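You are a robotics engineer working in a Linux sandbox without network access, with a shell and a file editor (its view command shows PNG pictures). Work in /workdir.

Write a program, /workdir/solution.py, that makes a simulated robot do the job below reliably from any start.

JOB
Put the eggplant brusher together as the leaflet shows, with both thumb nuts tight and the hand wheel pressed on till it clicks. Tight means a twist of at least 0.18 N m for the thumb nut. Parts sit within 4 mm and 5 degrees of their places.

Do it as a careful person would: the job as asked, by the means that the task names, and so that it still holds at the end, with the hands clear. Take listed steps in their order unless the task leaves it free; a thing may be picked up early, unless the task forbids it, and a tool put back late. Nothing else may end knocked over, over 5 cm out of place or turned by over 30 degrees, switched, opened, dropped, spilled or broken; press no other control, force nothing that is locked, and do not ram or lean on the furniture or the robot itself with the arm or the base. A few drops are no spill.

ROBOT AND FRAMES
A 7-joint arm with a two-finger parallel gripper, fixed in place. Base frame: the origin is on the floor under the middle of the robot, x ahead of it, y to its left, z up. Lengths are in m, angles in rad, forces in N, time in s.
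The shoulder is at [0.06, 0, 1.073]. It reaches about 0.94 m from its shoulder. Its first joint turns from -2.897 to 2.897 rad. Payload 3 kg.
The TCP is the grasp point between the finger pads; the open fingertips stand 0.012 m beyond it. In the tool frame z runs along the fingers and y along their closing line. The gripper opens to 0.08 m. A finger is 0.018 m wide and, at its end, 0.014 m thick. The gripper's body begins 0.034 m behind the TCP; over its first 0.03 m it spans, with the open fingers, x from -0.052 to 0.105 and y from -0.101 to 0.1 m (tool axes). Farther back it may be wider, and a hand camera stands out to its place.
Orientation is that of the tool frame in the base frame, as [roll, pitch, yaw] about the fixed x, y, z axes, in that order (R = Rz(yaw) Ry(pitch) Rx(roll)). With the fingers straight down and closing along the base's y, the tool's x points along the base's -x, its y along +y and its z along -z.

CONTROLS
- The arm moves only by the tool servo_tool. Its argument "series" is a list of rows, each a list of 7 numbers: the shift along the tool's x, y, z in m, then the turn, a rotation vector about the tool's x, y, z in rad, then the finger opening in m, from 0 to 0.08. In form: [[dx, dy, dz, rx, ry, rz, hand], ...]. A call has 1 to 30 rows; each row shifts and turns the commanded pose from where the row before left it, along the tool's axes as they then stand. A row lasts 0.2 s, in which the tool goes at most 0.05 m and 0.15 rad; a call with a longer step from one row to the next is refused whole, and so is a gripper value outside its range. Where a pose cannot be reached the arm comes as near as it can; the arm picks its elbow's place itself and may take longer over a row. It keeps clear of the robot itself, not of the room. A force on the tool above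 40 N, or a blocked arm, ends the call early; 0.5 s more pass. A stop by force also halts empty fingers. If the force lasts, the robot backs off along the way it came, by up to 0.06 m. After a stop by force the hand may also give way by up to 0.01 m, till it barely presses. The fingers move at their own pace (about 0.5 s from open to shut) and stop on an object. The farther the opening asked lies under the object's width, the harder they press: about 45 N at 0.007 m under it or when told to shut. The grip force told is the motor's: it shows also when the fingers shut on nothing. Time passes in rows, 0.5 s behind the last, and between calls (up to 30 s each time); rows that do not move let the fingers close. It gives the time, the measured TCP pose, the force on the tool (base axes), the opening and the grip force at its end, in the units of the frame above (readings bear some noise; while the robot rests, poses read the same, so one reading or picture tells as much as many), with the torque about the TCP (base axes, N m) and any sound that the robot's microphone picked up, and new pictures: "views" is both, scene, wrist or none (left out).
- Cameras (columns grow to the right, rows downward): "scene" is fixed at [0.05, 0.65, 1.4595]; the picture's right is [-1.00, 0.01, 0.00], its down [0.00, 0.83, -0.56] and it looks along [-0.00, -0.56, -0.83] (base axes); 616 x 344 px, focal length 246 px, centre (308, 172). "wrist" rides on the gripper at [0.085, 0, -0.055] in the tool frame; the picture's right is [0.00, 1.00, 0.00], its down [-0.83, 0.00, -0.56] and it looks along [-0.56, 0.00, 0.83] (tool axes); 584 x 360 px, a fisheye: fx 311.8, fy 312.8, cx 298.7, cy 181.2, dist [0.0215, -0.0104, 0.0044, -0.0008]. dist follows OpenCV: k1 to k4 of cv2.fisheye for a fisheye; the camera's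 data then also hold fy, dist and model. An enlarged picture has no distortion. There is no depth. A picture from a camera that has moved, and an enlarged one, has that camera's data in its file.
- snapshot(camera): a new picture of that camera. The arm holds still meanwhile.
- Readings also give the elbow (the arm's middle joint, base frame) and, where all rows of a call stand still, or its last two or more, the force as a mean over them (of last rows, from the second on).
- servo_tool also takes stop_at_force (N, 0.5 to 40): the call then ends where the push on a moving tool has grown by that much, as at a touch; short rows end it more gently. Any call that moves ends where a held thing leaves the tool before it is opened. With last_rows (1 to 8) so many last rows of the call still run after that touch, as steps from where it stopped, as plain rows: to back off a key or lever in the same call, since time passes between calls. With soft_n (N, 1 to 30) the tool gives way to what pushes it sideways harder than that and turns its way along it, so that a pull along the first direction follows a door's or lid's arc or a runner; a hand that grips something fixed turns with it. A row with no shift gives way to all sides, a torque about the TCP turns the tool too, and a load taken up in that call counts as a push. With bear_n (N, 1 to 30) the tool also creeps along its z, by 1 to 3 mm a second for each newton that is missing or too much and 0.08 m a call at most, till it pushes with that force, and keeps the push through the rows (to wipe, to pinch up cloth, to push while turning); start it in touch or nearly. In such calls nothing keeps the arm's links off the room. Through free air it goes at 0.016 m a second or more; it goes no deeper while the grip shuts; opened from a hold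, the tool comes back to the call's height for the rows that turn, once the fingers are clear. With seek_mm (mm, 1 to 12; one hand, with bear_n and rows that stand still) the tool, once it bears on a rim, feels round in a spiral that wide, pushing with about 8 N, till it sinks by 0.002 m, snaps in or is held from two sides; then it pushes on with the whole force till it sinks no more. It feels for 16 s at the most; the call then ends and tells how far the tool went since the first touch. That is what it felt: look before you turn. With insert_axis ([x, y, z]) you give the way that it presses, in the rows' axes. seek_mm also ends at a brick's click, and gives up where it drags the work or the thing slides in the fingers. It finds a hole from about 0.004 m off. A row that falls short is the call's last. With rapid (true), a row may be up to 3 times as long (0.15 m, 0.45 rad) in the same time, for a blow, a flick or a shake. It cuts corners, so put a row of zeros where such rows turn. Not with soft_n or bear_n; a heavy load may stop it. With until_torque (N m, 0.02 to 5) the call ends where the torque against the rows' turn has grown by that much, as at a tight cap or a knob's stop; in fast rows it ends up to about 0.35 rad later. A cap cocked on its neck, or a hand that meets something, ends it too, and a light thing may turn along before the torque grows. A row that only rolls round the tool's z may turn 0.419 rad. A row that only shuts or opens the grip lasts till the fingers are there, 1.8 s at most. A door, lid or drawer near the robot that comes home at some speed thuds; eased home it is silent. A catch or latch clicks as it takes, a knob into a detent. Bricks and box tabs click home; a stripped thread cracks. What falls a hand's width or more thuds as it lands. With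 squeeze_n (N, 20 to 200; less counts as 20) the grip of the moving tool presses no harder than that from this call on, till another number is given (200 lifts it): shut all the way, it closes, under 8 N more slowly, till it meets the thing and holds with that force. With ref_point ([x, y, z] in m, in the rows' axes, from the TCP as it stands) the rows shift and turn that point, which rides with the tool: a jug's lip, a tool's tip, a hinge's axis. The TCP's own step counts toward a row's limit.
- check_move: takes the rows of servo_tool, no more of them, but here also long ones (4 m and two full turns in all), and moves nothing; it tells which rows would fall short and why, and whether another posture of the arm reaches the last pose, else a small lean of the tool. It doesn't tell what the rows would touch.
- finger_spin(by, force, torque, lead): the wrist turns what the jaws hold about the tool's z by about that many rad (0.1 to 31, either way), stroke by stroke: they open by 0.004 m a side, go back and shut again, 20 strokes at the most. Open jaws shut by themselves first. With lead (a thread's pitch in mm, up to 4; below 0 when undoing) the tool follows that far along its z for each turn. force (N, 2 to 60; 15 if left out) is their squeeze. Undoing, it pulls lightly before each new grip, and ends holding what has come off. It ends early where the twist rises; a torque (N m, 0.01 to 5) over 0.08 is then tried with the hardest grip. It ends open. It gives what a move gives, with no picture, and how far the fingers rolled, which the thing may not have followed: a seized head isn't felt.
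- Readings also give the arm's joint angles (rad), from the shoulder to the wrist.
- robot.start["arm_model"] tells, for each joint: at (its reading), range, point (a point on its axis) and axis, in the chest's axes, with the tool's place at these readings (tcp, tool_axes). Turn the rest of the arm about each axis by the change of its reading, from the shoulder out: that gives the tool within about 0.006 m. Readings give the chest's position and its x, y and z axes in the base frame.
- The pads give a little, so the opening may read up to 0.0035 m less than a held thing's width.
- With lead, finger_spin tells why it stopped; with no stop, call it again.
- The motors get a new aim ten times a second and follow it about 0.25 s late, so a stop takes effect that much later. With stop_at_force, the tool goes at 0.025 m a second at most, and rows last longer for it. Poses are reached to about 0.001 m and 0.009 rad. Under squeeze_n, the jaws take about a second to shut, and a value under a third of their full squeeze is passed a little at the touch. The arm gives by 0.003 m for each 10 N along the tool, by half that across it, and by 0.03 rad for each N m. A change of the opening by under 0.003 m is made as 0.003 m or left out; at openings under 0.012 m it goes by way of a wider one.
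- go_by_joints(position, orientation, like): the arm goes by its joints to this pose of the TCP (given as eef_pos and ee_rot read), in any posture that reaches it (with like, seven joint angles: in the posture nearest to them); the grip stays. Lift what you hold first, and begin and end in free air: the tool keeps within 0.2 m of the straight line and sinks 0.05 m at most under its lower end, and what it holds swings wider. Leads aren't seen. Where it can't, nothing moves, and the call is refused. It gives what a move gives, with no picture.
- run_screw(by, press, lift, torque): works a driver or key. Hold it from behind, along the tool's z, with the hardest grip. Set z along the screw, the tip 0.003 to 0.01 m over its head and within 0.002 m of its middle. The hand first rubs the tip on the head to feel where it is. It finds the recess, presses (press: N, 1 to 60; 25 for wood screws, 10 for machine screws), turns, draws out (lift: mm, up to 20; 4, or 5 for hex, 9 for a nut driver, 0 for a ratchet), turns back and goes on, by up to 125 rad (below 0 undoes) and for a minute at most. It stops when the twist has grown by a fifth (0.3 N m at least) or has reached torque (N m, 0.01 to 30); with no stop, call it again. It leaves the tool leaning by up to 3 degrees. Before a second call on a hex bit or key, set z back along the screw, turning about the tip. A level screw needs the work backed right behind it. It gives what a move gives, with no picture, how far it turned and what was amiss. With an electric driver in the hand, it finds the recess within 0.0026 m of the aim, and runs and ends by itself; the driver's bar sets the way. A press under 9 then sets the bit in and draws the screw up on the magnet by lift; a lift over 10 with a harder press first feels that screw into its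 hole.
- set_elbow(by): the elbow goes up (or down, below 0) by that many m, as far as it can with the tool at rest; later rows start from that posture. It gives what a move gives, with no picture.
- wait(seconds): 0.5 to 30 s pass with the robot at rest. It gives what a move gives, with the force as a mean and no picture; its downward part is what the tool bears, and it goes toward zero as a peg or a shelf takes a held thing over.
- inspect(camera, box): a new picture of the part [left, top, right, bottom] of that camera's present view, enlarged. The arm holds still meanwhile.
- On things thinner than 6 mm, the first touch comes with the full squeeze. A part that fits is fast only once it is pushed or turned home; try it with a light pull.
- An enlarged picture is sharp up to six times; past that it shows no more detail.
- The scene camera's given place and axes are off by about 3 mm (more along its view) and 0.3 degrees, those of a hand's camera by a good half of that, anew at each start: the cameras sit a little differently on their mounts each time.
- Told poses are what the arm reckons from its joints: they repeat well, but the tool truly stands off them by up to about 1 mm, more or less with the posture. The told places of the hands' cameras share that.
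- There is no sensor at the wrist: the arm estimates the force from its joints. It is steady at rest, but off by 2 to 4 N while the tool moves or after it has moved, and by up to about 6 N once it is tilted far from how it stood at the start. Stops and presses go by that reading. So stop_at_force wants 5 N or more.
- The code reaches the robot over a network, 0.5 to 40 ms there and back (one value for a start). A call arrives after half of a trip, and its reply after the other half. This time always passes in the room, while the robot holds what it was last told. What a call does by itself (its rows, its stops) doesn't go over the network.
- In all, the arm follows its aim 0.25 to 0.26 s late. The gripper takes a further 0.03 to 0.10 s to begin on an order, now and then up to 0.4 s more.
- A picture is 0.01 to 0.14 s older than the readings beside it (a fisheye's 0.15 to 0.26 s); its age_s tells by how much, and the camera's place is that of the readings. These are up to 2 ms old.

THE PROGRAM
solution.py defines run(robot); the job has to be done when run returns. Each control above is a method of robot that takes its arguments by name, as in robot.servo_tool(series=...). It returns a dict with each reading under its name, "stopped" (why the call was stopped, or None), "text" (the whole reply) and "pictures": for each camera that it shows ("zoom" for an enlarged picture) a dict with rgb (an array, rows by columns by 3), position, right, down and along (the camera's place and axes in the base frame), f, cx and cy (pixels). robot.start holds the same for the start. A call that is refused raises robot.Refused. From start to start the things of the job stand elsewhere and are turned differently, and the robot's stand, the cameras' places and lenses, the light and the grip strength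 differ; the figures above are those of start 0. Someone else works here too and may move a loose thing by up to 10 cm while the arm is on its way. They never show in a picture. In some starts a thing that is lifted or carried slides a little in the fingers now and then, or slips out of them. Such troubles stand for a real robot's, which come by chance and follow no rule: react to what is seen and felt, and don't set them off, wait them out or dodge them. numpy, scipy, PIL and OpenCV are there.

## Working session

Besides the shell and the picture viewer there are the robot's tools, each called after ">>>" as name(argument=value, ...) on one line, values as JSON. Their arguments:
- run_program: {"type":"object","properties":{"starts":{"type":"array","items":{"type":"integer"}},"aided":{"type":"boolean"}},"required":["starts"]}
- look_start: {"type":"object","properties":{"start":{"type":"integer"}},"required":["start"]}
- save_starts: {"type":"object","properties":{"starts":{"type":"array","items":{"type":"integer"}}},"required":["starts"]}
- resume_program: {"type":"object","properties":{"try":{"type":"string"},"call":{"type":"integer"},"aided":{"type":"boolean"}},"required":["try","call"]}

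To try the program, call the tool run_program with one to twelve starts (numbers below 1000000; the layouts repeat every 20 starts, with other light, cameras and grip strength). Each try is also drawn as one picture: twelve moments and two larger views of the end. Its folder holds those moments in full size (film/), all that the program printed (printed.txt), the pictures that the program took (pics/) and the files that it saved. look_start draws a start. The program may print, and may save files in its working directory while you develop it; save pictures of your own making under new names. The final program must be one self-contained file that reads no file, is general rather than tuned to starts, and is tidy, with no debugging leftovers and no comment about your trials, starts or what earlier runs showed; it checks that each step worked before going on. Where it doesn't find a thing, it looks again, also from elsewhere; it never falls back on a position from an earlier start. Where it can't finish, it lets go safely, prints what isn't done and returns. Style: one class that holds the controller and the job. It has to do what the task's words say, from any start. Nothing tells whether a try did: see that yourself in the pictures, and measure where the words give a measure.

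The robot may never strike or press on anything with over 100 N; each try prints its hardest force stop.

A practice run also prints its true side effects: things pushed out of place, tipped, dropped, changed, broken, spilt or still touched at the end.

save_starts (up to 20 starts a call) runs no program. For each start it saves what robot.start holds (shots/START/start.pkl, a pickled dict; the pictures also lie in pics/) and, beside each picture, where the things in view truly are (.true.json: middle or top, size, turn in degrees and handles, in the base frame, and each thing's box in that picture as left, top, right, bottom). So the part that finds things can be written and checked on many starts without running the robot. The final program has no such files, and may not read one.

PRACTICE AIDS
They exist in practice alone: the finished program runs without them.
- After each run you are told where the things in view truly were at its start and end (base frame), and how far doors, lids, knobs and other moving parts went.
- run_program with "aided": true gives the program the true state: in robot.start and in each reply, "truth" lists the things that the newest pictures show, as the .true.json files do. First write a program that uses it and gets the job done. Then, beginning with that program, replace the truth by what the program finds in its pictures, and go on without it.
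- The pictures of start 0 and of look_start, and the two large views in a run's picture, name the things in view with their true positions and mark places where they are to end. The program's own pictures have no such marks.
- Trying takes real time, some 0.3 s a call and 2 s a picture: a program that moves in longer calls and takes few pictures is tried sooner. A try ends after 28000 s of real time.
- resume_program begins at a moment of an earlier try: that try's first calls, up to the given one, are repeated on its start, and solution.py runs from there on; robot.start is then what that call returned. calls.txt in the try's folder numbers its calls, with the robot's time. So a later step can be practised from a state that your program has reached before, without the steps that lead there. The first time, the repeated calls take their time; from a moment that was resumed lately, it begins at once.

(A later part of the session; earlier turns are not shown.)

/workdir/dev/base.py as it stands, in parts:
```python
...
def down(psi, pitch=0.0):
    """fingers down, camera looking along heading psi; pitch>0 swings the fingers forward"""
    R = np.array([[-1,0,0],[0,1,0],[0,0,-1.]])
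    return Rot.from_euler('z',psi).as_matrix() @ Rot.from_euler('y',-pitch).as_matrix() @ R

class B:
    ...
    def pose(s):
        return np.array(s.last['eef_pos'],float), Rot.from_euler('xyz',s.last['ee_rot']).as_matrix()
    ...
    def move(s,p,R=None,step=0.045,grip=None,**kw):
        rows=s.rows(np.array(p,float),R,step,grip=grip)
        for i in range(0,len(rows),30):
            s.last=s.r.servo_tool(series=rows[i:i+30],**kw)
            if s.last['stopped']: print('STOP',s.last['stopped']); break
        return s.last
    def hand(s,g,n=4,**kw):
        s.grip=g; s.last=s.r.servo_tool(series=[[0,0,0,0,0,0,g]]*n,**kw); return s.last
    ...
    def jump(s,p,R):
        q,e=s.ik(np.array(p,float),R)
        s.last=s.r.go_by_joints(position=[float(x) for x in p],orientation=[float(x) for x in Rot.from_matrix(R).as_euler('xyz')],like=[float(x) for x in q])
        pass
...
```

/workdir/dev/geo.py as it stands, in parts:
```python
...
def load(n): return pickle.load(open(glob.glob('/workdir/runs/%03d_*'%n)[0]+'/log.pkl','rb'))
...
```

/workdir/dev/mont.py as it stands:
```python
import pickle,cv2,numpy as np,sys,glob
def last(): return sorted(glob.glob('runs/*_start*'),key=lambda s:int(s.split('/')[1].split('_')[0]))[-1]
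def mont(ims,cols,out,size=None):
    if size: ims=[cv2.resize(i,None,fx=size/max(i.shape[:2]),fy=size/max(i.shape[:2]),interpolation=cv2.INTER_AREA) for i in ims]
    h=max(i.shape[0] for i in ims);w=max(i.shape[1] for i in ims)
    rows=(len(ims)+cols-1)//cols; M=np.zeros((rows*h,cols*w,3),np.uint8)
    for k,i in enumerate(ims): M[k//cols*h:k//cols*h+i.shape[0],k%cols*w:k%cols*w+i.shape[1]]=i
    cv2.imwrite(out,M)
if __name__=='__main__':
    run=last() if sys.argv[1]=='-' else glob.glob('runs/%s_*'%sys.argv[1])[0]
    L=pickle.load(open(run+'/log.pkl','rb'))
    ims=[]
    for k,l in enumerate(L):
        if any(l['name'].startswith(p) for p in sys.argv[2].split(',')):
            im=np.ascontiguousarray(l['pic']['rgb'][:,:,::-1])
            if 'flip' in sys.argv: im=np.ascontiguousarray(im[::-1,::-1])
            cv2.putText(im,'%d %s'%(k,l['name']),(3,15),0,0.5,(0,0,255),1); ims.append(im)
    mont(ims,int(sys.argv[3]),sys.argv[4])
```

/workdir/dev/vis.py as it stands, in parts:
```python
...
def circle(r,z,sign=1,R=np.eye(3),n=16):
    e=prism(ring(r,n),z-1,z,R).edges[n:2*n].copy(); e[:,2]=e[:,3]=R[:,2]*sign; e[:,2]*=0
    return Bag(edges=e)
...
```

View /workdir/v/a.png

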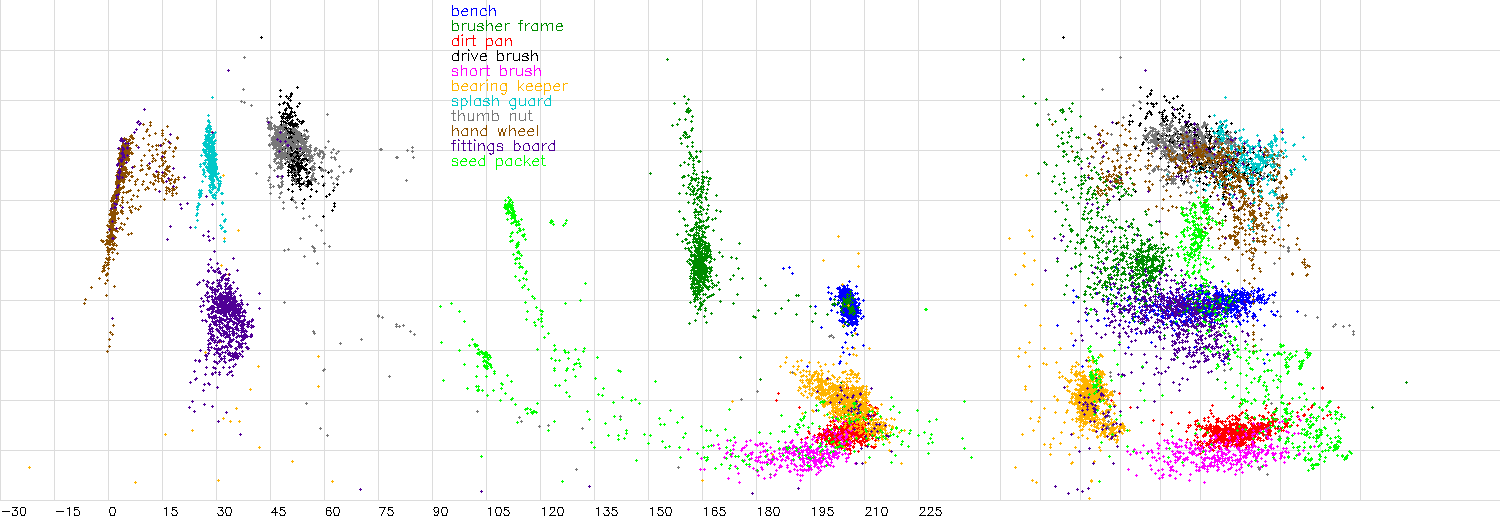

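```bash
cd /workdir; cat > dev/e2.py <<'E'
def run(robot):
    b=B(robot); D=np.radians; seen={}
    def look():
        T=robot.snapshot(camera='scene')['truth']; return T
    def get(n): return [t for t in look() if t['name']==n]
    f=get('brusher frame')[0]; print(f['centre'],f['yaw']); c=np.array(f['centre']); a=D(f['yaw']); ex=np.array([np.cos(a),np.sin(a),0]); ey=np.array([-ex[1],ex[0],0])
    R=down(a+np.pi/2); p=c+ex*0.125-ey*0.045; p[2]=0.80
    b.hand(0.0); b.jump(p+[0,0,0.15],R); b.move(p,R); b.last=robot.wait(seconds=1); print('f0',b.last['force'])
    for i in range(14):
        r=robot.servo_tool(series=[[0,0.002,0,0,0,0,0]]+[[0,0,0,0,0,0,0]]*3); b.last=r
        print(i,np.round((np.array(r['eef_pos'])-c)@ex*1000,1),np.round(np.array(r['force'])@ex,1),r['stopped'])
        if r['stopped']: break
    b.move(p); b.move(p+[0,0,0.2]); f=get('brusher frame')[0]; print(f['centre'],f['yaw'])
    for k in get('bearing keeper'):
        c=np.array(k['centre']); a=D(k['yaw']); print(c,k['yaw'])
        ey=np.array([-np.sin(a),np.cos(a),0]); R=down(np.arctan2(c[1],c[0]-0.06)); p=c+ey*0.015+[0,0,0.03]
        b.jump(p+[0,0,0.15],R); b.move(p,R); b.last=robot.wait(seconds=0.5)
        r=b.move(p-[0,0,0.02],R,stop_at_force=5); print('touch',np.array(r['eef_pos'])[2]-c[2]-0.01,r['force'])
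        d=R.T@np.array([-0.005,0,0])
        r=robot.servo_tool(series=[[*map(float,d),0,0,0,0]]*6,bear_n=5); b.last=r; print(r['text'][:600])
        b.move(b.pose()[0]+[0,0,0.2]); print([(k['centre'],k['yaw']) for k in get('bearing keeper')])
E
cat dev/base.py dev/e2.py > solution.py
```

```text
(no output)
```

>>> run_program(starts=[19], aided=true)

```text
start 19: the program ran to its end; ended at 45 s after 37 calls; force stops 1, the hardest at 40 N; side effects: none; picture: runs/012_start19/film.png
truly, at the start (base frame, m): brusher frame middle [0.667, -0.16, 0.791], turned -95.0 degrees; dirt pan middle [0.657, -0.331, 0.751], turned 0.0 degrees; drive brush middle [0.62, 0.125, 0.769], turned -82.0 degrees; short brush middle [0.613, 0.055, 0.769], turned -82.0 degrees; bearing keeper middle [0.457, -0.106, 0.758], turned 0.0 degrees; bearing keeper middle [0.53, -0.075, 0.754], turned 134.0 degrees; splash guard middle [0.516, -0.24, 0.79], turned -90.0 degrees; thumb nut middle [0.41, -0.091, 0.748], turned -105.0 degrees; thumb nut middle [0.549, -0.395, 0.748], turned -107.0 degrees; hand wheel middle [0.481, -0.348, 0.775], turned 180.0 degrees; fittings board middle [0.485, -0.218, 0.752], turned -90.0 degrees
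truly, at the end (base frame, m): brusher frame middle [0.667, -0.155, 0.791], turned -96.0 degrees; dirt pan middle [0.657, -0.331, 0.751], turned 0.0 degrees; drive brush middle [0.62, 0.125, 0.769], turned -82.0 degrees; short brush middle [0.613, 0.055, 0.769], turned -82.0 degrees; bearing keeper middle [0.432, -0.106, 0.75], turned -1.0 degrees; bearing keeper middle [0.53, -0.075, 0.754], turned 134.0 degrees; splash guard middle [0.52, -0.241, 0.79], turned -90.0 degrees; thumb nut middle [0.41, -0.091, 0.748], turned -106.0 degrees; thumb nut middle [0.549, -0.395, 0.748], turned -107.0 degrees; hand wheel middle [0.481, -0.348, 0.775], turned 180.0 degrees; fittings board middle [0.485, -0.218, 0.752], turned -90.0 degrees; roller rest middle [0.609, 0.09, 0.747], turned -82.0 degrees; seed packet middle [0.515, 0.204, 0.749], turned -86.0 degrees; seed packet middle [0.645, 0.204, 0.749], turned -93.0 degrees
truly, parts that move: brown mailer right inner wall turns from 90 (shut) to 0 (open) degrees: -0 at the start, -0 to -0 on the way, -0 at the end; brown mailer right wall top turns from 90 (shut) to 0 (open) degrees: -0 at the start, -0 to -0 on the way, -0 at the end
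[0.667, -0.16, 0.791] -95.0
f0 [2.9, 1.1, 1.2]
0 123.6 -0.8 None
1 121.1 -0.6 None
2 119.6 -1.4 None
3 117.2 -0.4 None
4 115.7 1.8 None
5 115.5 4.5 None
6 114.9 7.2 None
7 114.5 10.0 None
8 114.5 12.9 None
9 113.4 14.7 None
10 111.4 15.2 None
11 109.7 14.9 None
12 109.7 18.8 None
13 107.0 18.1 None
[0.667, -0.155, 0.791] -96.0
[ 0.457 -0.106  0.758] 0.0
STOP stopped in row 1: the force on the tool changed by as much as was asked; the commanded pose now lies on the row's line, as far along as the tool got
touch 0.01200000000000002 [2.0, 1.1, 1.5]
clock: 35.0
eef_pos: [0.4267, -0.0906, 0.7789]
ee_rot: [3.138, 0.002, 2.878]
force: [3.4, 1.6, 0.8]
ft_torque: [0.01, 0.4, 0.07]
finger_gap: 0.0
finger_force: 18.3
joint angles: [-0.25, 0.26, 0.009, 2.759, 0.014, 0.119, 0.009]
elbow: [0.2161, -0.039, 1.3569]
joints allow a turn about the tool's z of: [2.967, -4.538]
chest position: [-0.0, 0.0, 1.0728]
chest axes: [[1.0, 0.0, 0.0], [0.0, 1.0, 0.0], [0.0, 0.0, 1.0]]
[([0.432, -0.106, 0.75], -1.0), ([0.53, -0.075, 0.754], 134.0)]
[ 0.53  -0.075  0.754] 134.0
STOP stopped in row 4: the force on the tool passed its limit at 40 N (the readings are from after the stop); the commanded pose is now the measured one
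STOP stopped in row 1: the force on the tool changed by as much as was asked; the commanded pose now lies on the row's line, as far along as the tool got
touch 0.03439999999999999 [2.0, 2.3, 2.0]
clock: 43.0
eef_pos: [0.4915, -0.086, 0.7951]
ee_rot: [-3.138, 0.0, 2.983]
force: [2.4, 0.9, -0.5]
ft_torque: [0.11, 0.23, 0.2]
finger_gap: 0.0
finger_force: 0.1
joint angles: [-0.204, 0.297, 0.005, 2.58, -0.017, 0.265, -0.023]
elbow: [0.228, -0.034, 1.351]
joints allow a turn about the tool's z of: [2.967, -4.363]
chest position: [-0.0, 0.0, 1.0728]
chest axes: [[1.0, 0.0, 0.0], [0.0, 1.0, 0.0], [0.0, 0.0, 1.0]]
stops so far: 1, the hardest at 40 N
[([0.432, -0.106, 0.75], -1.0), ([0.53, -0.075, 0.754], 134.0)]
```

```bash
cd /workdir; cat > dev/a_geometry.py <<'E'
"""Assembles the eggplant brusher: pan, brushes, keepers, thumb nuts, hand wheel, splash guard.

Every thing is found by its colour and outline in the hand camera's pictures and then measured by
fitting its edges. Grips are chosen against a block model of the hand and of what stands around.
Drawings of the parts are in mm and degrees; all else is in m and rad.
"""
from itertools import product
from types import SimpleNamespace as Bag

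import cv2
import numpy as np
from scipy.spatial.transform import Rotation

MM = 1e-3
UP = np.array([0.0, 0.0, 1.0])
DOWN = np.diag([-1.0, 1.0, -1.0])  # the tool's axes with the fingers straight down
inv = np.linalg.inv
norm = np.linalg.norm


# ---------------------------------------------------------------- geometry

def turn(vector):
    return Rotation.from_rotvec(vector).as_matrix()


def turn_vector(R):
    return Rotation.from_matrix(R).as_rotvec()


def angles(x=0, y=0, z=0):
    """A turn in degrees about x, then y, then z."""
    return Rotation.from_euler("xyz", [x, y, z], degrees=True).as_matrix()


def pose(point=(0, 0, 0), R=np.eye(3)):
    T = np.eye(4)
    T[:3, :3], T[:3, 3] = R, point
    return T


def drawn(x, y, z, R=np.eye(3)):
    """A pose given in mm."""
    return pose(np.array([x, y, z]) * MM, R)


def shifted(T, by):
    T = T.copy()
    T[..., :3, 3] += by
    return T


def apply(T, points):
    return np.asarray(points) @ T[:3, :3].T + T[:3, 3]


def unit(v):
    return v / np.maximum(norm(v, axis=-1, keepdims=True), 1e-12)


def lean(T):
    """By how many degrees the fingers of a tool pose are off plumb."""
    return np.degrees(np.arccos(np.clip(-T[..., 2, 2], -1, 1)))


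def prism(outline, z0, z1, R=np.eye(3)):
    """A convex solid; each edge holds its two ends and the normals of its two faces."""
    n = len(outline)
    low, high = (np.c_[np.array(outline, float), np.full(n, z)] * MM @ R.T for z in (z0, z1))
    following = np.roll(np.arange(n), -1)
    up = np.tile(R[:, 2], (n, 1))
    side = unit(np.cross(low[following] - low, up))
    normals = np.vstack([side, -up[:1], up[:1]])
    edges = np.concatenate([np.stack([low, low[following], side, -up], 1),
                            np.stack([high, high[following], side, up], 1),
                            np.stack([low[following], high[following], side, side[following]], 1)])
    return Bag(corners=np.vstack([low, high]), normals=normals, edges=edges,
               offsets=(normals * np.vstack([low, low[:1], high[:1]])).sum(1))


def box(x0, x1, y0, y1, z0, z1):
    (x0, x1), (y0, y1) = sorted((x0, x1)), sorted((y0, y1))
    return prism([(x0, y0), (x1, y0), (x1, y1), (x0, y1)], z0, z1)


def cylinder(radius, z0, z1, R=np.eye(3), centre=(0, 0), sides=24):
    a = np.arange(sides) * 2 * np.pi / sides
    return prism(np.c_[np.cos(a), np.sin(a)] * radius + centre, z0, z1, R)


def hole(radius, z, facing, R=np.eye(3)):
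    """The edges of a hole's rim in a face that looks along +z or -z."""
    edges = cylinder(radius, z - 1, z, R, sides=16).edges[16:32]
    edges[:, 2], edges[:, 3] = 0, R[:, 2] * facing
    return edges


def blocks(rows):
    """Boxes for collision and sight tests, from rows of x, y and z ranges."""
    spans = np.array(rows, float).reshape(-1, 3, 2) * MM
    return Bag(centres=spans.mean(2), halves=np.abs(spans[..., 1] - spans[..., 0]) / 2,
               axes=np.tile(np.eye(3), (len(spans), 1, 1)))


def gather(items):
    """One set of blocks from (blocks, pose) pairs."""
    return Bag(centres=np.vstack([apply(T, b.centres) for b, T in items]),
               halves=np.vstack([b.halves for b, _ in items]),
               axes=np.concatenate([T[:3, :3] @ b.axes for b, T in items]))


def block_corners(b):
    signs = np.array(list(product((-1, 1), repeat=3)))
    return b.centres[:, None] + (signs * b.halves[:, None]) @ b.axes.transpose(0, 2, 1)


def clearance(poses, body, around):
    """For each pose of a body its distance from the blocks around, up to 0.03; below 0 it overlaps."""
    R = np.einsum("nji,mjk->nmki", poses[:, :3, :3], around.axes)
    offset = np.einsum("nji,nmj->nmi", poses[:, :3, :3], around.centres - poses[:, None, :3, 3])
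    between = offset[:, :, None] - body.centres
    spread = np.abs(R)
    gaps = np.maximum(
        (np.abs(between) - body.halves - np.einsum("nmki,mk->nmi", spread, around.halves)[:, :, None]).max(3),
        (np.abs(between @ R.swapaxes(2, 3)) - body.halves @ spread.swapaxes(2, 3) - around.halves[:, None]).max(3))
    n, m, k = np.nonzero(gaps < 0.01)
    edgewise = unit(np.cross(np.eye(3)[None, :, None], R[n, m][:, None]).reshape(-1, 9, 3))
    more = (np.abs(edgewise @ between[n, m, k][..., None]) - np.abs(edgewise) @ body.halves[k][..., None]
            - np.abs(edgewise @ R[n, m].swapaxes(1, 2)) @ around.halves[m][..., None])[..., 0]
    gaps[n, m, k] = np.maximum(gaps[n, m, k], np.where(norm(edgewise, axis=2) > 0.5, more, -1).max(1))
    return np.minimum(gaps.min((1, 2)), 0.03)


def behind_blocks(around, points, eye):
    """Which points the blocks hide from the eye."""
    start = np.einsum("nmi,mij->nmj", points[:, None] - around.centres, around.axes)
    way = np.einsum("ni,mij->nmj", eye - points, around.axes)
    way[np.abs(way) < 1e-9] = 1e-9
    slack = np.sign(way) * np.maximum(around.halves - 0.3 * MM, 0.1 * MM)
    enter, leave = ((-slack - start) / way).max(2), ((slack - start) / way).min(2)
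    return (np.minimum(leave, 0.95) > np.maximum(enter, 0.005)).any(1)


def behind_solids(solids, points, eye):
    """Which points the convex solids hide from the eye."""
    hidden = np.zeros(len(points), bool)
    for solid in solids:
        way = (eye - points) @ solid.normals.T
        way[np.abs(way) < 1e-9] = 1e-9
        t = (solid.offsets - 0.15 * MM - points @ solid.normals.T) / way
        hidden |= np.where(way > 0, t, 1).min(1) > np.maximum(np.where(way < 0, t, 0).max(1), 0)
    return hidden

E
cat > dev/b_parts.py <<'E'

# ---------------------------------------------------------------- the hand and the parts

def fingers(opening):
    half = opening / MM / 2
    return [row for s in (1, -1) for row in ((-9, 9, s * half, s * (half + 14), -10, 11),
                                             (-10, 10, s * (half + 4), s * (half + 21), -20, -10),
                                             (-11, 11, s * (half + 8), s * (half + 27), -36, -20))]


def hand(opening):
    return blocks(fingers(opening) + [(-20, 20, -102, 102, -115, -35), (-53, -20, -17, 17, -90, -45),
                                      (20, 75, -7, 7, -105, -68), (72, 111, -16, 16, -92, -48),
                                      (-50, 50, -50, 50, -260, -95)])


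def grips(width, points, headings, rolls=(0,), base=np.eye(3)):
    """Grips on a part: at each (x, y, z, cost), closing along each heading, swung round the closing line."""
    swings = [0, 8, -8] + [s * a for a in range(15, 180, 15) for s in (1, -1)] + [180]
    turns = [(base @ angles(z=h) @ angles(x=r) @ angles(y=s) @ DOWN, abs(r))
             for h, r, s in product(headings, rolls, swings)]
    return [(drawn(x, y, z, R), cost + extra, width * MM) for (x, y, z, cost), (R, extra) in product(points, turns)]


def part(colour, solids, bulk, spacing, rests=(np.eye(3),), yaws=180, holes=(), holds=(), axis=None):
    """A kind of thing. rests: the ways it can lie, best first; axis: 0 or 2 if it is round about x or z."""
    samples = []
    for owner, edges in [(s, s.edges) for s in solids] + [(None, h) for h in holes]:
        for a, b, first, second in edges:
            n = max(1, int(norm(b - a) / (spacing * MM)))
            points = a + (np.arange(n)[:, None] + 0.5) / n * (b - a)
            for other in solids:
                if owner is not None and other is not owner:
                    points = points[(other.offsets - points @ other.normals.T).min(1) < -0.4 * MM]
            samples += [(p, unit(b - a), first, second) for p in points]
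    points, tangents, first, second = np.array(samples).transpose(1, 0, 2)
    corners = np.vstack([s.corners for s in solids])
    low, high = corners.min(0), corners.max(0)
    return Bag(colour=colour, solids=solids, blocks=blocks(bulk), corners=corners, middle=(low + high) / 2,
               size=(high - low).max(), rests=rests, yaws=yaws, axis=axis, points=points, tangents=tangents,
               first=first, second=second, sharp=(first * second).sum(1) < 0.7,
               grips=np.array([g[0] for g in holds]), costs=np.array([g[1] for g in holds], float),
               widths=np.array([g[2] for g in holds]))


def frame_part():
    solids, bulk = [box(-96, 96, -70, 70, 0, 10)], [(-96, 96, -70, 70, 0, 10)]
    for s in (1, -1):
        solids += [box(s * 78, s * 96, -70, 55.5, 10, 55), box(s * 78, s * 96, 55.5, 70, 10, 30),
                   box(s * 84, s * 96, 55.5, 64.5, 30, 74), box(s * 78, s * 96, 64.5, 70, 30, 74),
                   cylinder(3, 74, 102, centre=(s * 87, 0), sides=12)]
        solids += [box(s * 78, s * 96, a, b, 55, 74) for a, b in ((-70, -35.7), (-22.3, 22.3), (35.7, 55.5))]
        solids += [box(s * 93, s * 96, y - 6.7, y + 6.7, 55, 74) for y in (-29, 29) if (s, y) != (1, -29)]
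        bulk += [(s * 78, s * 96, -70, 70, 0, 74), (s * 84, s * 90, -3, 3, 74, 102), (-50, 50, s * 46, s * 50, 10, 15)]
    return part("green", solids, bulk, 3, yaws=360)


def pan_part():
    outline = [(70.5, -40), (70.5, 40), (66, 44.5), (-66, 44.5), (-70.5, 40), (-70.5, -40), (-66, -44.5), (66, -44.5)]
    bulk = [(-70.5, 70.5, -44.5, 44.5, 0, 1)]
    holds = []
    for s in (1, -1):
        bulk += [(-70.5, 70.5, s * 43.5, s * 44.5, 0, 22), (s * 69.5, s * 70.5, -44.5, 44.5, 0, 22)]
        holds += grips(1, [(x, s * 44, z, abs(x) / 2 + z - 17) for x in (0, 15, -15, 30, -30, 45, -45)
                           for z in (17, 20)], (0, 180))
        holds += grips(1, [(s * 70, y, 19, 25 + abs(y) / 2) for y in (0, 20, -20)], (90, 270))
    return part("white", [prism(outline, 0, 22)], bulk, 3, holds=holds)


def brush_part(colour, end):
    solids = [cylinder(20.7, -75, 75, ALONG_X), cylinder(5, -91.5, end, ALONG_X, sides=16)]
    if end > 107:
        solids.append(cylinder(8, 97.5, 107, ALONG_X, sides=16))
    bulk = [(-75, 75, -y, y, -z, z) for y, z in ((20.7, 6), (18.5, 12), (12, 18.5), (6, 20.7))]
    points = [(x, 0, z, abs(x) / 2 + z - 3) for x in (0, 15, -15, 30, -30, 45, -45) for z in (3, 6)]
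    holds = [g for roll in (0, 10, -10, 20, -20, 30, -30) for g in grips(
        41, [(*angles(x=roll) @ p[:3], p[3]) for p in points], (0, 180), base=angles(x=roll))]
    return part(colour, solids, bulk + [(-91.5, end, -5, 5, -5, 5)], 3, yaws=360 if end > 107 else 180,
                holds=holds, axis=0)


def keeper_part():
    bulk = [(-9, 9, -45, 45, 8, 20), (-5, 5, 24.2, 33.8, 0, 8), (-5, 5, -33.8, -24.2, 0, 8)]
    along = (0, 6, -6, 14, -14, 22, -22, 30, -30, 38, -38)
    holds = grips(18, [(0, y, z, abs(y) + 2 * abs(z - 16)) for y in along for z in (10, 16, 19)], (90, 270))
    holds += grips(12, [(x, y, 14, 20) for x in (5, -5) for y in (0, 10, -10)], (0, 180), base=angles(x=90))
    return part("dark", [box(*row) for row in bulk], bulk, 1.5, yaws=360, holes=[hole(4, 20, 1), hole(4, 8, -1)],
                rests=(np.eye(3), angles(x=90), angles(y=90), angles(y=180)), holds=holds)


def nut_part():
    bulk = [(-13.3, 13.3, -6, 6, 4, 16), (-6, 6, -13.3, 13.3, 4, 16), (-10, 10, -10, 10, 4, 16), (-7, 7, -7, 7, 0, 4)]
    holds = grips(26.5, [(0, 0, 14.5, 0), (0, 0, 17.5, 8), (0, 0, 7, 20)], range(0, 360, 10))
    return part("yellow", [cylinder(13.3, 4, 16), cylinder(8, 0, 4)], bulk, 1.5, yaws=360, axis=2, holds=holds,
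                rests=(np.eye(3), angles(y=90), angles(y=180), angles(y=45)), holes=[hole(3.3, 16, 1), hole(3.3, 0, -1)])


def wheel_part():
    bulk = [(0, 19, -y, y, -z, z) for y, z in ((27, 9), (23.5, 16), (16, 23.5), (9, 27))]
    holds = [g for roll in range(0, 360, 15) for g in grips(
        53.5, [(x, *(angles(x=roll) @ (0, 0, 2))[1:], abs(x - 9)) for x in (9, 14, 4)], (0, 180), base=angles(x=roll))]
    return part("red", [cylinder(26.8, 0, 16, ALONG_X, sides=32), cylinder(24, 16, 19, ALONG_X, sides=32)], bulk, 2,
                rests=(np.eye(3), angles(y=-90), angles(y=90)), yaws=360, holes=[hole(5.1, 0, -1, ALONG_X)],
                holds=holds, axis=0)


def guard_part():
    bulk = [(-83, 83, -2.5, 2.5, 0, 85)]
    points = [(x, 0, z, abs(x) / 2 + z - 72) for x in (0, 20, -20, 40, -40, 60, -60, 72, -72) for z in (72, 79)]
    return part("orange", [box(*bulk[0])], bulk, 3, rests=(np.eye(3), angles(x=90)), holds=grips(5, points, (0, 180)))


def plain_part(colour, bulk):
    return part(colour, [box(*bulk[0])], bulk, 5)


ALONG_X = np.array([[0.0, 0, 1], [1, 0, 0], [0, 1, 0]])
PARTS = {
    "frame": frame_part(),
    "guard": guard_part(),
    "wheel": wheel_part(),
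    "drive brush": brush_part("yellow", 122.5),
    "short brush": brush_part("white", 91.5),
    "pan": pan_part(),
    "keeper": keeper_part(),
    "nut": nut_part(),
    "board": plain_part("wood", [(-165, 165, -47, 47, 0, 8), (-15, 95, 23, 39, 0, 24), (115, 145, -28, 20, 0, 18)]),
    "packet": plain_part("print", [(-26, 26, -40, 40, 0, 18)]),
}

E
cat > dev/c_vision.py <<'E'

# ---------------------------------------------------------------- vision

def white_balance(rgb):
    """Channel gains that give the blue bench its standard colour; None if too little of it shows."""
    pixels = cv2.blur(rgb, (5, 5))[::3, ::3].reshape(-1, 3).astype(np.float32) + 1
    bright = pixels[pixels.min(1) >= np.percentile(pixels.min(1), 80)]
    r, g, b = (pixels / np.median(bright, 0)).T
    blue = (b > 1.2 * r) & (b < 1.9 * r) & (g > 1.08 * r) & (b > g) & (b > 0.25)
    return np.float32([0.375, 0.46, 0.53]) / np.median(pixels[blue], 0) if blue.mean() > 0.03 else None


def colour_masks(rgb, gains):
    balanced = cv2.GaussianBlur(rgb.astype(np.float32), (0, 0), 1.0) * gains
    h, s, v = cv2.split(cv2.cvtColor(balanced, cv2.COLOR_RGB2HSV))
    return {
        "green": (h > 130) & (h < 178) & (s > 0.25),
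        "yellow": (h > 37) & (h < 80) & ((s > 0.42) | (s > 0.2) & (v > 0.85)),
        "orange": (h > 17) & (h < 36) & (s > 0.6),
        "red": ((h < 14) | (h > 340)) & (s > 0.35),
        "wood": (h > 15) & (h < 40) & (s > 0.25) & (s < 0.62),
        "dark": (v < 0.33) & (s < 0.22) | (v < 0.14) & (s < 0.45),
        "white": (s < 0.16) & (v > 0.3),
        "bench": (h > 185) & (h < 230) & (s > 0.18) & (v > 0.22),
        "print": ((h > 85) & (h < 130) | (h > 245) & (h < 310)) & (s > 0.25),
    }


def make_view(picture, gains, mount, near):
    """A pinhole picture with its camera; mount corrects the camera's told pose, near are the hand's blocks."""
    axes = np.array([picture["right"], picture["down"], picture["along"]]).T
    told = pose(picture["position"], turn(turn_vector(axes)))
    rgb = picture["rgb"]
    return Bag(told=told, T=told @ mount, f=picture["f"], centre=np.array([picture["cx"], picture["cy"]]) - 0.5,
               rgb=rgb, tone=cv2.GaussianBlur(np.sqrt(rgb.astype(np.float32) + 4), (0, 0), 0.8),
               masks=colour_masks(rgb, gains), shape=rgb.shape[:2], near=near)


def project(view, points):
    q = (points - view.T[:3, 3]) @ view.T[:3, :3]
    return view.centre + view.f * q[..., :2] / np.maximum(q[..., 2:], 5 * MM)


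def on_level(view, pixels, height):
    """Where the rays of the pixels meet a level plane."""
    flat = (np.asarray(pixels) - view.centre) / view.f
    rays = np.concatenate([flat, np.ones_like(flat[..., :1])], -1) @ view.T[:3, :3].T
    return view.T[:3, 3] + rays * (height - view.T[2, 3]) / np.minimum(rays[..., 2:], -0.05)


def in_picture(view, pixels, margin=0):
    return ((pixels >= margin) & (pixels <= np.array(view.shape[::-1]) - 1 - margin)).all(-1)


def pixels_per_m(view, point):
    return view.f / max((point - view.T[:3, 3]) @ view.T[:3, 2], 0.03)


def has_colour(views, colour, points):
    """Which points show the colour in one of the views."""
    found = np.zeros(points.shape[:-1], bool)
    for view in views:
        pixels = project(view, points)
        inside = in_picture(view, pixels)
        u, v = np.round(pixels[inside]).astype(int).T
        found[inside] |= view.masks[colour][v, u]
    return found


def paint(shape, outlines):
    """A mask of the convex hulls of some sets of pixels."""
    mask = np.zeros(shape, np.uint8)
    for pixels in outlines:
        cv2.fillConvexPoly(mask, cv2.convexHull(np.int32(np.clip(pixels, -4000, 4000) * 8)), 1, shift=3)
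    return mask > 0


def outlines(view, kind, T):
    return [project(view, apply(T, solid.corners)) for solid in kind.solids]


def evidence(view, kind, others, floor):
    """Where a view shows the kind's colour and no other thing claims it, and where it plainly doesn't."""
    corners = block_corners(gather([(view.near, np.eye(4))] + [(t.kind.blocks, t.T) for t in others]))
    ahead = ((corners - view.T[:3, 3]) @ view.T[:3, 2]).min(1) > 5 * MM
    covered = paint(view.shape, project(view, corners[ahead & (corners[..., 2].max(1) > floor)]))
    claimed = [o for t in others if t.kind.colour == kind.colour for o in outlines(view, t.kind, t.T)]
    own = view.masks[kind.colour] & ~paint(view.shape, claimed + list(project(view, block_corners(view.near))))
    return own, ~own & ~covered


def stamp(view, kind, T, scale):
    """The outline of a thing, filled, and a band round it, at a scale of the picture; with their corner pixel."""
    pixels = [(o + 0.5) * scale - 0.5 for o in outlines(view, kind, T)]
    band = max(2, int(round(4 * MM * scale * pixels_per_m(view, T[:3, 3]))))
    corner = np.floor(np.vstack(pixels).min(0)).astype(int) - band - 1
    size = np.minimum(np.ceil(np.vstack(pixels).max(0)).astype(int) + band + 2 - corner, 400)
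    inside = paint(tuple(size[::-1]), [p - corner for p in pixels]).astype(np.float32)
    rim = cv2.dilate(inside, np.ones((2 * band + 1,) * 2, np.uint8)) - inside
    return inside / max(inside.sum(), 1), rim / max(rim.sum(), 1), corner


def shrink(view, kind, others, point, floor, across):
    """The evidence of a view, scaled so that the kind at that point is some pixels across."""
    side = int(np.clip(across / (kind.size * pixels_per_m(view, point)), 0.05, 1) * view.shape[1])
    scale = side / view.shape[1]
    size = (side, int(round(view.shape[0] * scale)))
    own, lacking = (cv2.resize(m.astype(np.float32), size, interpolation=cv2.INTER_AREA)
                    for m in evidence(view, kind, others, floor))
    return Bag(view=view, scale=scale, own=own, lacking=lacking)


def window(image, corner, shape):
    return cv2.warpAffine(image, np.float32([[1, 0, -corner[0]], [0, 1, -corner[1]]]), shape[::-1],
                          flags=cv2.INTER_NEAREST)


def agreement(maps, kind, T):
    """How well the colour fills the thing's outline and stops there (up to 1), and how much of it shows."""
    total = seen = 0.0
    for m in maps:
        if (apply(T, kind.middle) - m.view.T[:3, 3]) @ m.view.T[:3, 2] < 0.03:
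            continue
        inside, rim, corner = stamp(m.view, kind, T, m.scale)
        own, lacking = window(m.own, corner, inside.shape), window(m.lacking, corner, inside.shape)
        shown = ((own + lacking) * inside).sum()
        total += ((own - lacking) * inside).sum() - shown * (own * rim).sum()
        seen += shown
    return total / max(seen, 0.7), seen


def resting(kind, R, point, level):
    """The pose of a thing that lies on a level with its middle over a point."""
    T = pose((0, 0, 0), R)
    return shifted(T, [*(point - R @ kind.middle)[:2], level - apply(T, kind.corners)[:, 2].min()])


def best_overlaps(m, kind, attitudes, point, level, radius, count):
    """Slides the outline of each attitude over a view, round a point; the best places, as (score, pose)."""
    found = []
    reach = int(radius * pixels_per_m(m.view, point) * m.scale) + 1
    signed = m.own - m.lacking
    for R in attitudes:
        T = resting(kind, R, point, level)
        inside, rim, corner = stamp(m.view, kind, T, m.scale)
        shape = (inside.shape[0] + 2 * reach, inside.shape[1] + 2 * reach)
        score = (cv2.matchTemplate(window(signed, corner - reach, shape), inside, cv2.TM_CCORR)
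                 - cv2.matchTemplate(window(m.own, corner - reach, shape), rim, cv2.TM_CCORR))
        middle = apply(T, kind.middle)
        for _ in range(count):
            _, value, _, at = cv2.minMaxLoc(score)
            pixel = project(m.view, middle) + (np.array(at) - reach) / m.scale
            found.append((value, shifted(T, on_level(m.view, pixel, middle[2]) - middle)))
            cv2.circle(score, at, max(inside.shape) // 3, -9, -1)
    return sorted(found, key=lambda f: -f[0])


def visible_edges(view, kind, T, around):
    eye = apply(inv(T), view.T[:3, 3])
    toward = unit(eye - kind.points)
    a, b = (toward * kind.first).sum(1), (toward * kind.second).sum(1)
    points = apply(T, kind.points)
    index = np.flatnonzero(np.where(kind.sharp, np.maximum(a, b) > 0.02, a * b < 0)
                           & in_picture(view, project(view, points), 4))
    index = index[~behind_solids(kind.solids, kind.points[index], eye)]
    return index[~behind_blocks(gather([(view.near, np.eye(4))] + around), points[index], view.T[:3, 3])]


def match_edges(view, kind, T, index, reach):
    """For edge points of the model: the offset in pixels to the edge in the picture, its worth and its slope."""
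    points = apply(T, kind.points[index])
    pixels = project(view, points)
    along = unit(project(view, points + kind.tangents[index] @ T[:3, :3].T * MM) - pixels)
    across = np.c_[-along[:, 1], along[:, 0]]
    steps = np.arange(-int(reach) - 4, int(reach) + 5)
    line = np.float32(pixels[:, None] + steps[:, None] * across[:, None])
    tones = sum(cv2.remap(view.tone, line + np.float32(side * along[:, None]), None, cv2.INTER_LINEAR,
                          borderMode=cv2.BORDER_REPLICATE) for side in (-1.5, 0, 1.5)) / 3
    own = cv2.remap(view.masks[kind.colour].view(np.uint8), line, None, cv2.INTER_NEAREST)
    slope = norm(tones[:, 2:] - tones[:, :-2], axis=2)
    before, here, after = slope[:, :-2], slope[:, 1:-1], slope[:, 2:]
    worth = np.where(cv2.dilate(own, np.ones((1, 7), np.uint8))[:, 2:-2], 1.0, 0.3)
    peaks = ((here >= before) & (here > after)) * worth * np.minimum(here, 1.5)
    peaks *= np.exp(-0.5 * (steps[2:-2] / reach) ** 2)
    best = np.arange(len(points)), peaks.argmax(1)
    before, here, after = before[best], here[best], after[best]
    offset = steps[2:-2][best[1]] + np.clip(0.5 * (before - after) / np.minimum(before - 2 * here + after, -1e-6), -0.5, 0.5)
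    q = (points - view.T[:3, 3]) @ view.T[:3, :3]
    gradient = (np.c_[across, -(across * q[:, :2]).sum(1) / q[:, 2]] * view.f / q[:, 2:]) @ view.T[:3, :3].T
    return points, offset, (peaks[best] > 0) * worth[best] * np.clip((here - 0.15) / 0.5, 0, 1), gradient


def fit_edges(views, kind, T, pivot, spread, around, reaches=(5, 3.5, 2.5, 1.5, 1, 0.6, 0.4), mount=None):
    """Moves a pose till the model's edges lie on those of the views; gives it with the share that do.

    spread: how far it may plausibly shift (mm) along and turn (degrees) about the axes of pivot.
    reaches: how far (mm) to look for an edge in each round. With a mount, that is fitted too, in place.
    """
    sigma = np.r_[np.array(spread[:3]) * MM, np.radians(spread[3:]), [] if mount is None else [3 * MM] * 3 + [0.004] * 3]
    x, local, quality = np.zeros(len(sigma)), inv(pivot) @ T, 0.0
    for count, reach in enumerate(reaches):
        if count % 3 == 0:
            shown = [(v, i) for v in views for i in [visible_edges(v, kind, T, around)] if len(i) > 5]
        if not shown:
            break
        rows = []
        for view, index in shown:
            pixels = float(np.clip(reach * MM * pixels_per_m(view, T[:3, 3]), 2, 30))
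            points, offset, worth, g = match_edges(view, kind, T, index, pixels)
            A, C = pivot[:3, :3], view.T[:3, :3]
            rows.append(np.c_[offset, worth, np.full(len(g), pixels), g @ A,
                              np.cross(points - apply(pivot, x[:3]), g) @ A,
                              -g @ C, -np.cross(points - view.T[:3, 3], g) @ C])
        rows = np.vstack(rows)
        offset, worth, pixels, J = rows[:, 0], rows[:, 1], rows[:, 2], rows[:, 3:3 + len(x)]
        step = np.zeros(len(x))
        for share in (1, 2, 3, 3):
            w = worth / (1 + ((offset - J @ step) * share / pixels) ** 2) ** 2 / 4
            step = np.linalg.solve(J.T @ (J * w[:, None]) + np.diag(sigma ** -2), J.T @ (w * offset) - x / sigma ** 2)
        x += step
        T = pivot @ pose(x[:3], turn(x[3:6])) @ local
        quality = float(np.mean(worth * (np.abs(offset - J @ step) < np.maximum(pixels * 0.75, 1.2))))
        if mount is not None:
            mount[:] = mount @ pose(step[6:9], turn(step[9:]))
            for view in views:
                view.T = view.told @ mount
    return T, quality


def measure(views, maps, kind, T, others, spread):
    """Fits a lying thing near a pose; the score joins the agreement of its outline and of its edges."""
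    around = [(t.kind.blocks, t.T) for t in others]
    T, quality = fit_edges(views, kind, T, pose(apply(T, kind.middle)), spread, around)
    filled, seen = agreement(maps, kind, T)
    return Bag(T=T, score=(filled + quality) / 2, filled=filled, quality=quality, seen=seen)


def detect(views, kind, others, level, spread, heights=(0,), near=None):
    """Searches the views for a thing of a kind, all over or near a (point, radius); the finds, best first."""
    def attitudes(step):
        return [angles(z=yaw) @ R for R in kind.rests
                for yaw in range(0, 1 if kind.axis is not None and abs(R[2, kind.axis]) > 0.9 else kind.yaws, step)]

    places = []
    for view in views:
        point, radius = near or (on_level(view, view.centre, level), None)
        m = shrink(view, kind, others, point, level + 10 * MM, 16 + 150 * kind.size)
        radius = radius or 0.55 * view.shape[1] / pixels_per_m(view, point)
        places += [(value, view, apply(T, kind.middle))
                   for value, T in best_overlaps(m, kind, attitudes(15), point, level, radius, 3) if value > 0.15]
    finds, tried = [], []
    for _, view, point in sorted(places, key=lambda p: -p[0]):
        if len(tried) == 4 or any(norm(point[:2] - p[:2]) < max(kind.size / 3, 0.02) for p in tried):
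            continue
        tried.append(point)
        maps = [shrink(v, kind, others, point, level + 10 * MM, 50 + 200 * kind.size) for v in views]
        m = next(m for m in maps if m.view is view)
        starts = []
        for _, T in best_overlaps(m, kind, attitudes(6), point, level, kind.size / 4, 1):
            if len(starts) < 8 and all(attitude_gap(kind, T, s) > 25 for s in starts):
                starts.append(T)
        scored = []
        for T in starts:
            ray = view.T[:3, 3] - apply(T, kind.middle)
            scored.append(max(((agreement(maps, kind, S)[0] - 0.5 * abs(h), S) for h in heights
                               for S in [shifted(T, ray * h / ray[2])]), key=lambda s: s[0]))
        best = max(value for value, _ in scored)
        finds += [measure(views, maps, kind, T, others, spread) for value, T in scored if value > max(best - 0.2, 0.1)]
    return sorted(finds, key=lambda f: -f.score)


def attitude_gap(kind, A, B):
    """The angle in degrees between two poses of a thing; a round thing's own spin doesn't count."""
    if kind.axis is None:
        return np.degrees(norm(turn_vector(A[:3, :3].T @ B[:3, :3])))
    return np.degrees(np.arccos(np.clip(A[:3, kind.axis] @ B[:3, kind.axis], -1, 1)))

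E
cat > dev/t1.py <<'E'
import sys,glob,pickle,time; sys.path.insert(0,'dev')
t0=time.time()
exec(''.join(open('dev/%s.py'%n).read() for n in('a_geometry','b_parts','c_vision')))
print('load',time.time()-t0,{k:(len(p.points),len(p.grips)) for k,p in PARTS.items()})
from mont import mont
NAME={'frame':'brusher frame','guard':'splash guard','wheel':'hand wheel','pan':'dirt pan','keeper':'bearing keeper','nut':'thumb nut','board':'fittings board','packet':'seed packet'}
ims=[]
for f in sorted(glob.glob('runs/011_*/log.pkl')):
    L=pickle.load(open(f,'rb')); TR=L[-1]['truth']; gains=white_balance(L[0]['pic']['rgb'])
    mk=lambda l:make_view(l['pic'],gains,np.eye(4),gather([(blocks(fingers(0.08)),pose(l['pos'],Rotation.from_euler('xyz',l['rot']).as_matrix()))]))
    V=[mk(l) for l in L[:3]]; things=[]; out=[]; t0=time.time()
    for n,k in PARTS.items():
        for i in range(2 if n in('keeper','nut','packet') else 1):
            loose=n not in('frame','board','packet')
            F=detect(V,k,things,0.74,(10,10,6,15,15,10) if loose else (10,10,3,.1,.1,10),np.arange(0,0.02,0.004) if loose else (0,))
            if not F: out.append(n[:3]+':NONE'); continue
            b=F[0]; c=apply(b.T,k.middle); tr=[t for t in TR if t['name']==NAME.get(n,n)]
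            e=min(norm(c[:2]-t['centre'][:2]) for t in tr) if tr else 9
            alt=max([x.score for x in F if norm(apply(x.T,k.middle)-c)>0.03 and min([norm(apply(x.T,k.middle)[:2]-t['centre'][:2]) for t in tr]+[9])>0.02]+[0])
            out.append('%s %.0f %.2f/%.2f%s%s'%(n[:3],e*1000,b.filled,b.quality,' alt%.2f'%alt if alt>0.3 else '',' T%.0f'%np.degrees(np.arccos(b.T[2,2])) if b.T[2,2]<0.98 else ''))
            things.append(Bag(kind=k,T=b.T))
    print(f[-11:-8],'%.0fs'%(time.time()-t0),'|'.join(out))
E
python3 dev/t1.py
```

```text
load 1.0325963497161865 {'frame': (1118, 0), 'guard': (336, 936), 'wheel': (496, 3744), 'drive brush': (1648, 5096), 'short brush': (1440, 5096), 'pan': (352, 1768), 'keeper': (440, 2028), 'nut': (392, 2808), 'board': (340, 0), 'packet': (116, 0)}
101 15s fra 1 0.83/0.78 alt0.31|gua 1 0.69/0.92|whe 3 0.37/0.77|dri 2 0.65/0.62 alt0.59|sho 2 0.76/0.76 alt0.45|pan 849 0.50/0.81 alt0.60|kee 2 0.52/0.80|kee 2 0.64/0.64 alt0.47|nut 3 0.65/0.92 alt0.38 T15|nut 2 0.35/0.91 alt0.38|boa 2 0.85/0.91|pac 3 0.46/0.90|pac 3 0.25/0.92
103 15s fra 1 0.85/0.71|gua 2 0.63/0.83|whe 4 0.81/0.77 alt0.65|dri 5 0.66/0.63 alt0.61|sho 4 0.77/0.85 alt0.52|pan 3 0.59/0.69 alt0.61|kee 3 0.62/0.81 alt0.49|kee 2 0.64/0.76 alt0.49|nut 3 0.65/0.75 alt0.50|nut 1 0.67/0.59 alt0.50 T38|boa 2 0.90/0.90 alt0.67|pac 1 0.25/0.87 alt0.41|pac 614 0.44/0.39 alt0.40
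106 15s fra 1 0.84/0.82 alt0.38|gua 1 0.51/0.77|whe 1 0.81/0.84 alt0.43|dri 2 0.71/0.69 alt0.64 T12|sho 2 0.78/0.75 alt0.57|pan 1 0.73/0.74 alt0.42|kee 2 0.80/0.76|kee 1 0.65/0.79 alt0.52|nut 1 0.79/1.00 alt0.34|nut 1 0.67/0.97 alt0.34|boa 24 0.63/0.69 alt0.33|pac:NONE|pac:NONE
108 13s fra 2 0.83/0.73|gua 2 0.74/0.90|whe 2 0.59/0.57|dri 10 0.63/0.62 alt0.61|sho 4 0.80/0.84 alt0.44|pan 6 0.74/0.73 alt0.54|kee 1 0.61/0.94 alt0.52|kee 2 0.61/0.89 alt0.60|nut 1 0.77/0.79 alt0.39 T40|nut 3 0.51/0.77 alt0.39 T20|boa 1 0.85/0.76|pac:NONE|pac:NONE
109 15s fra 3 0.85/0.75 alt0.30|gua 3 0.69/0.96|whe 5 0.31/0.73|dri 3 0.67/0.65 alt0.61|sho 4 0.80/0.79 alt0.57 T13|pan 5 0.80/0.64 alt0.55|kee 3 0.70/0.95|kee 3 0.68/0.87 alt0.60|nut 5 0.63/0.77 alt0.36 T67|nut 5 0.65/0.64 alt0.36 T51|boa 3 0.83/0.94 alt0.46|pac:NONE|pac:NONE
111 14s fra 2 0.84/0.73|gua:NONE|whe 3 0.46/0.79|dri 3 0.70/0.65 alt0.67|sho 0 0.82/0.87 alt0.36|pan 1 0.59/0.74 alt0.64|kee 2 0.78/0.89 alt0.55|kee 3 0.60/0.68 alt0.55|nut 4 0.78/0.88 alt0.45|nut 3 0.39/0.72 alt0.45 T38|boa 3 0.70/0.72 alt0.48|pac:NONE|pac:NONE
112 12s fra 2 0.85/0.80 alt0.30|gua 1 0.65/0.87|whe 1 0.44/0.75|dri 2 0.68/0.62 alt0.61|sho 0 0.78/0.75 alt0.38 T16|pan 6 0.85/0.87 alt0.38|kee 2 0.76/0.85 alt0.54|kee 255 0.60/0.47 alt0.49 T91|nut 1 0.64/0.98 alt0.48|nut 316 0.39/0.57 alt0.36 T36|boa 15 0.55/0.76|pac:NONE|pac:NONE
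114 13s fra 2 0.83/0.78 alt0.31|gua:NONE|whe 4 0.30/0.75|dri 2 0.68/0.62 alt0.60|sho 2 0.81/0.74 alt0.36|pan 4 0.66/0.65 alt0.43|kee 2 0.72/0.78 alt0.62|kee 2 0.60/0.85 alt0.63|nut 2 0.55/0.94 alt0.39|nut 0 0.57/0.79 alt0.49 T20|boa 3 0.66/0.82 alt0.37|pac 1 0.35/0.89|pac:NONE
115 11s fra 3 0.85/0.73|gua:NONE|whe 7 0.67/0.74|dri 5 0.66/0.61|sho 3 0.83/0.81 alt0.51|pan 5 0.81/0.79 alt0.54|kee 3 0.74/0.93 alt0.35|kee 3 0.68/0.81 alt0.60|nut 2 0.75/0.97|nut 5 0.64/0.68 T41|boa 3 0.67/0.84|pac:NONE|pac:NONE
117 16s fra 4 0.84/0.82 alt0.36|gua 5 0.70/0.93|whe 5 0.47/0.74|dri 6 0.75/0.76 alt0.61|sho 6 0.81/0.94 alt0.37 T12|pan 275 0.63/0.54 alt0.56 T30|kee 5 0.78/0.82 alt0.54|kee 5 0.66/0.84 alt0.54|nut 3 0.70/0.73 alt0.51 T39|nut 4 0.66/0.71 alt0.51 T179|boa 5 0.86/0.86 alt0.66|pac 4 0.26/0.95|pac:NONE
```

```bash
cd /workdir; cat > dev/t2.py <<'E'
import sys,glob,pickle,time; sys.path.insert(0,'dev')
exec(''.join(open('dev/%s.py'%n).read() for n in('a_geometry','b_parts','c_vision')))
from mont import mont
COL=dict(bench=(200,150,100),wood=(100,150,200),white=(255,255,255),dark=(0,0,0),green=(0,130,0),yellow=(0,255,255),orange=(0,120,255),red=(0,0,255),print=(255,0,255))
def lab(m):
    im=np.full(m['bench'].shape+(3,),128,np.uint8)
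    for k,c in COL.items(): im[m[k]]=c
    return im
if __name__=='__main__':
  ims=[]
  for s in (101,106,109,111,112,117):
    L=pickle.load(open('runs/011_start%d/log.pkl'%s,'rb')); gains=white_balance(L[0]['pic']['rgb']); print(s,1/gains/(1/gains)[1],1/gains[1],[np.round(white_balance(l['pic']['rgb'])/gains,2) for l in L[1:3]])
    ims+=[lab(colour_masks(l['pic']['rgb'],gains)) for l in L[:3]]
  mont(ims,6,'v/a.png',330)
E
python3 dev/t2.py
```

```text
101 [0.98354363 1.         0.95393515] 241.30434 [array([0.89, 0.89, 0.88], dtype=float32), array([0.95, 0.95, 0.95], dtype=float32)]
106 [1.007329  1.        0.9598901] 328.26086 [array([0.89, 0.87, 0.87], dtype=float32), array([0.93, 0.94, 0.95], dtype=float32)]
109 [0.96259266 1.         0.9583334 ] 313.04346 [array([0.93, 0.92, 0.94], dtype=float32), array([0.88, 0.88, 0.9 ], dtype=float32)]
111 [0.9628674  1.         0.97058237] 202.17392 [array([0.84, 0.85, 0.85], dtype=float32), array([0.95, 0.97, 0.97], dtype=float32)]
112 [1.0422056  1.         0.90055335] 289.13043 [array([0.89, 0.9 , 0.9 ], dtype=float32), array([0.88, 0.9 , 0.9 ], dtype=float32)]
117 [0.98133343 1.         0.914659  ] 282.60867 [array([1.01, 1.  , 1.01], dtype=float32), array([1.  , 1.  , 1.01], dtype=float32)]
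```

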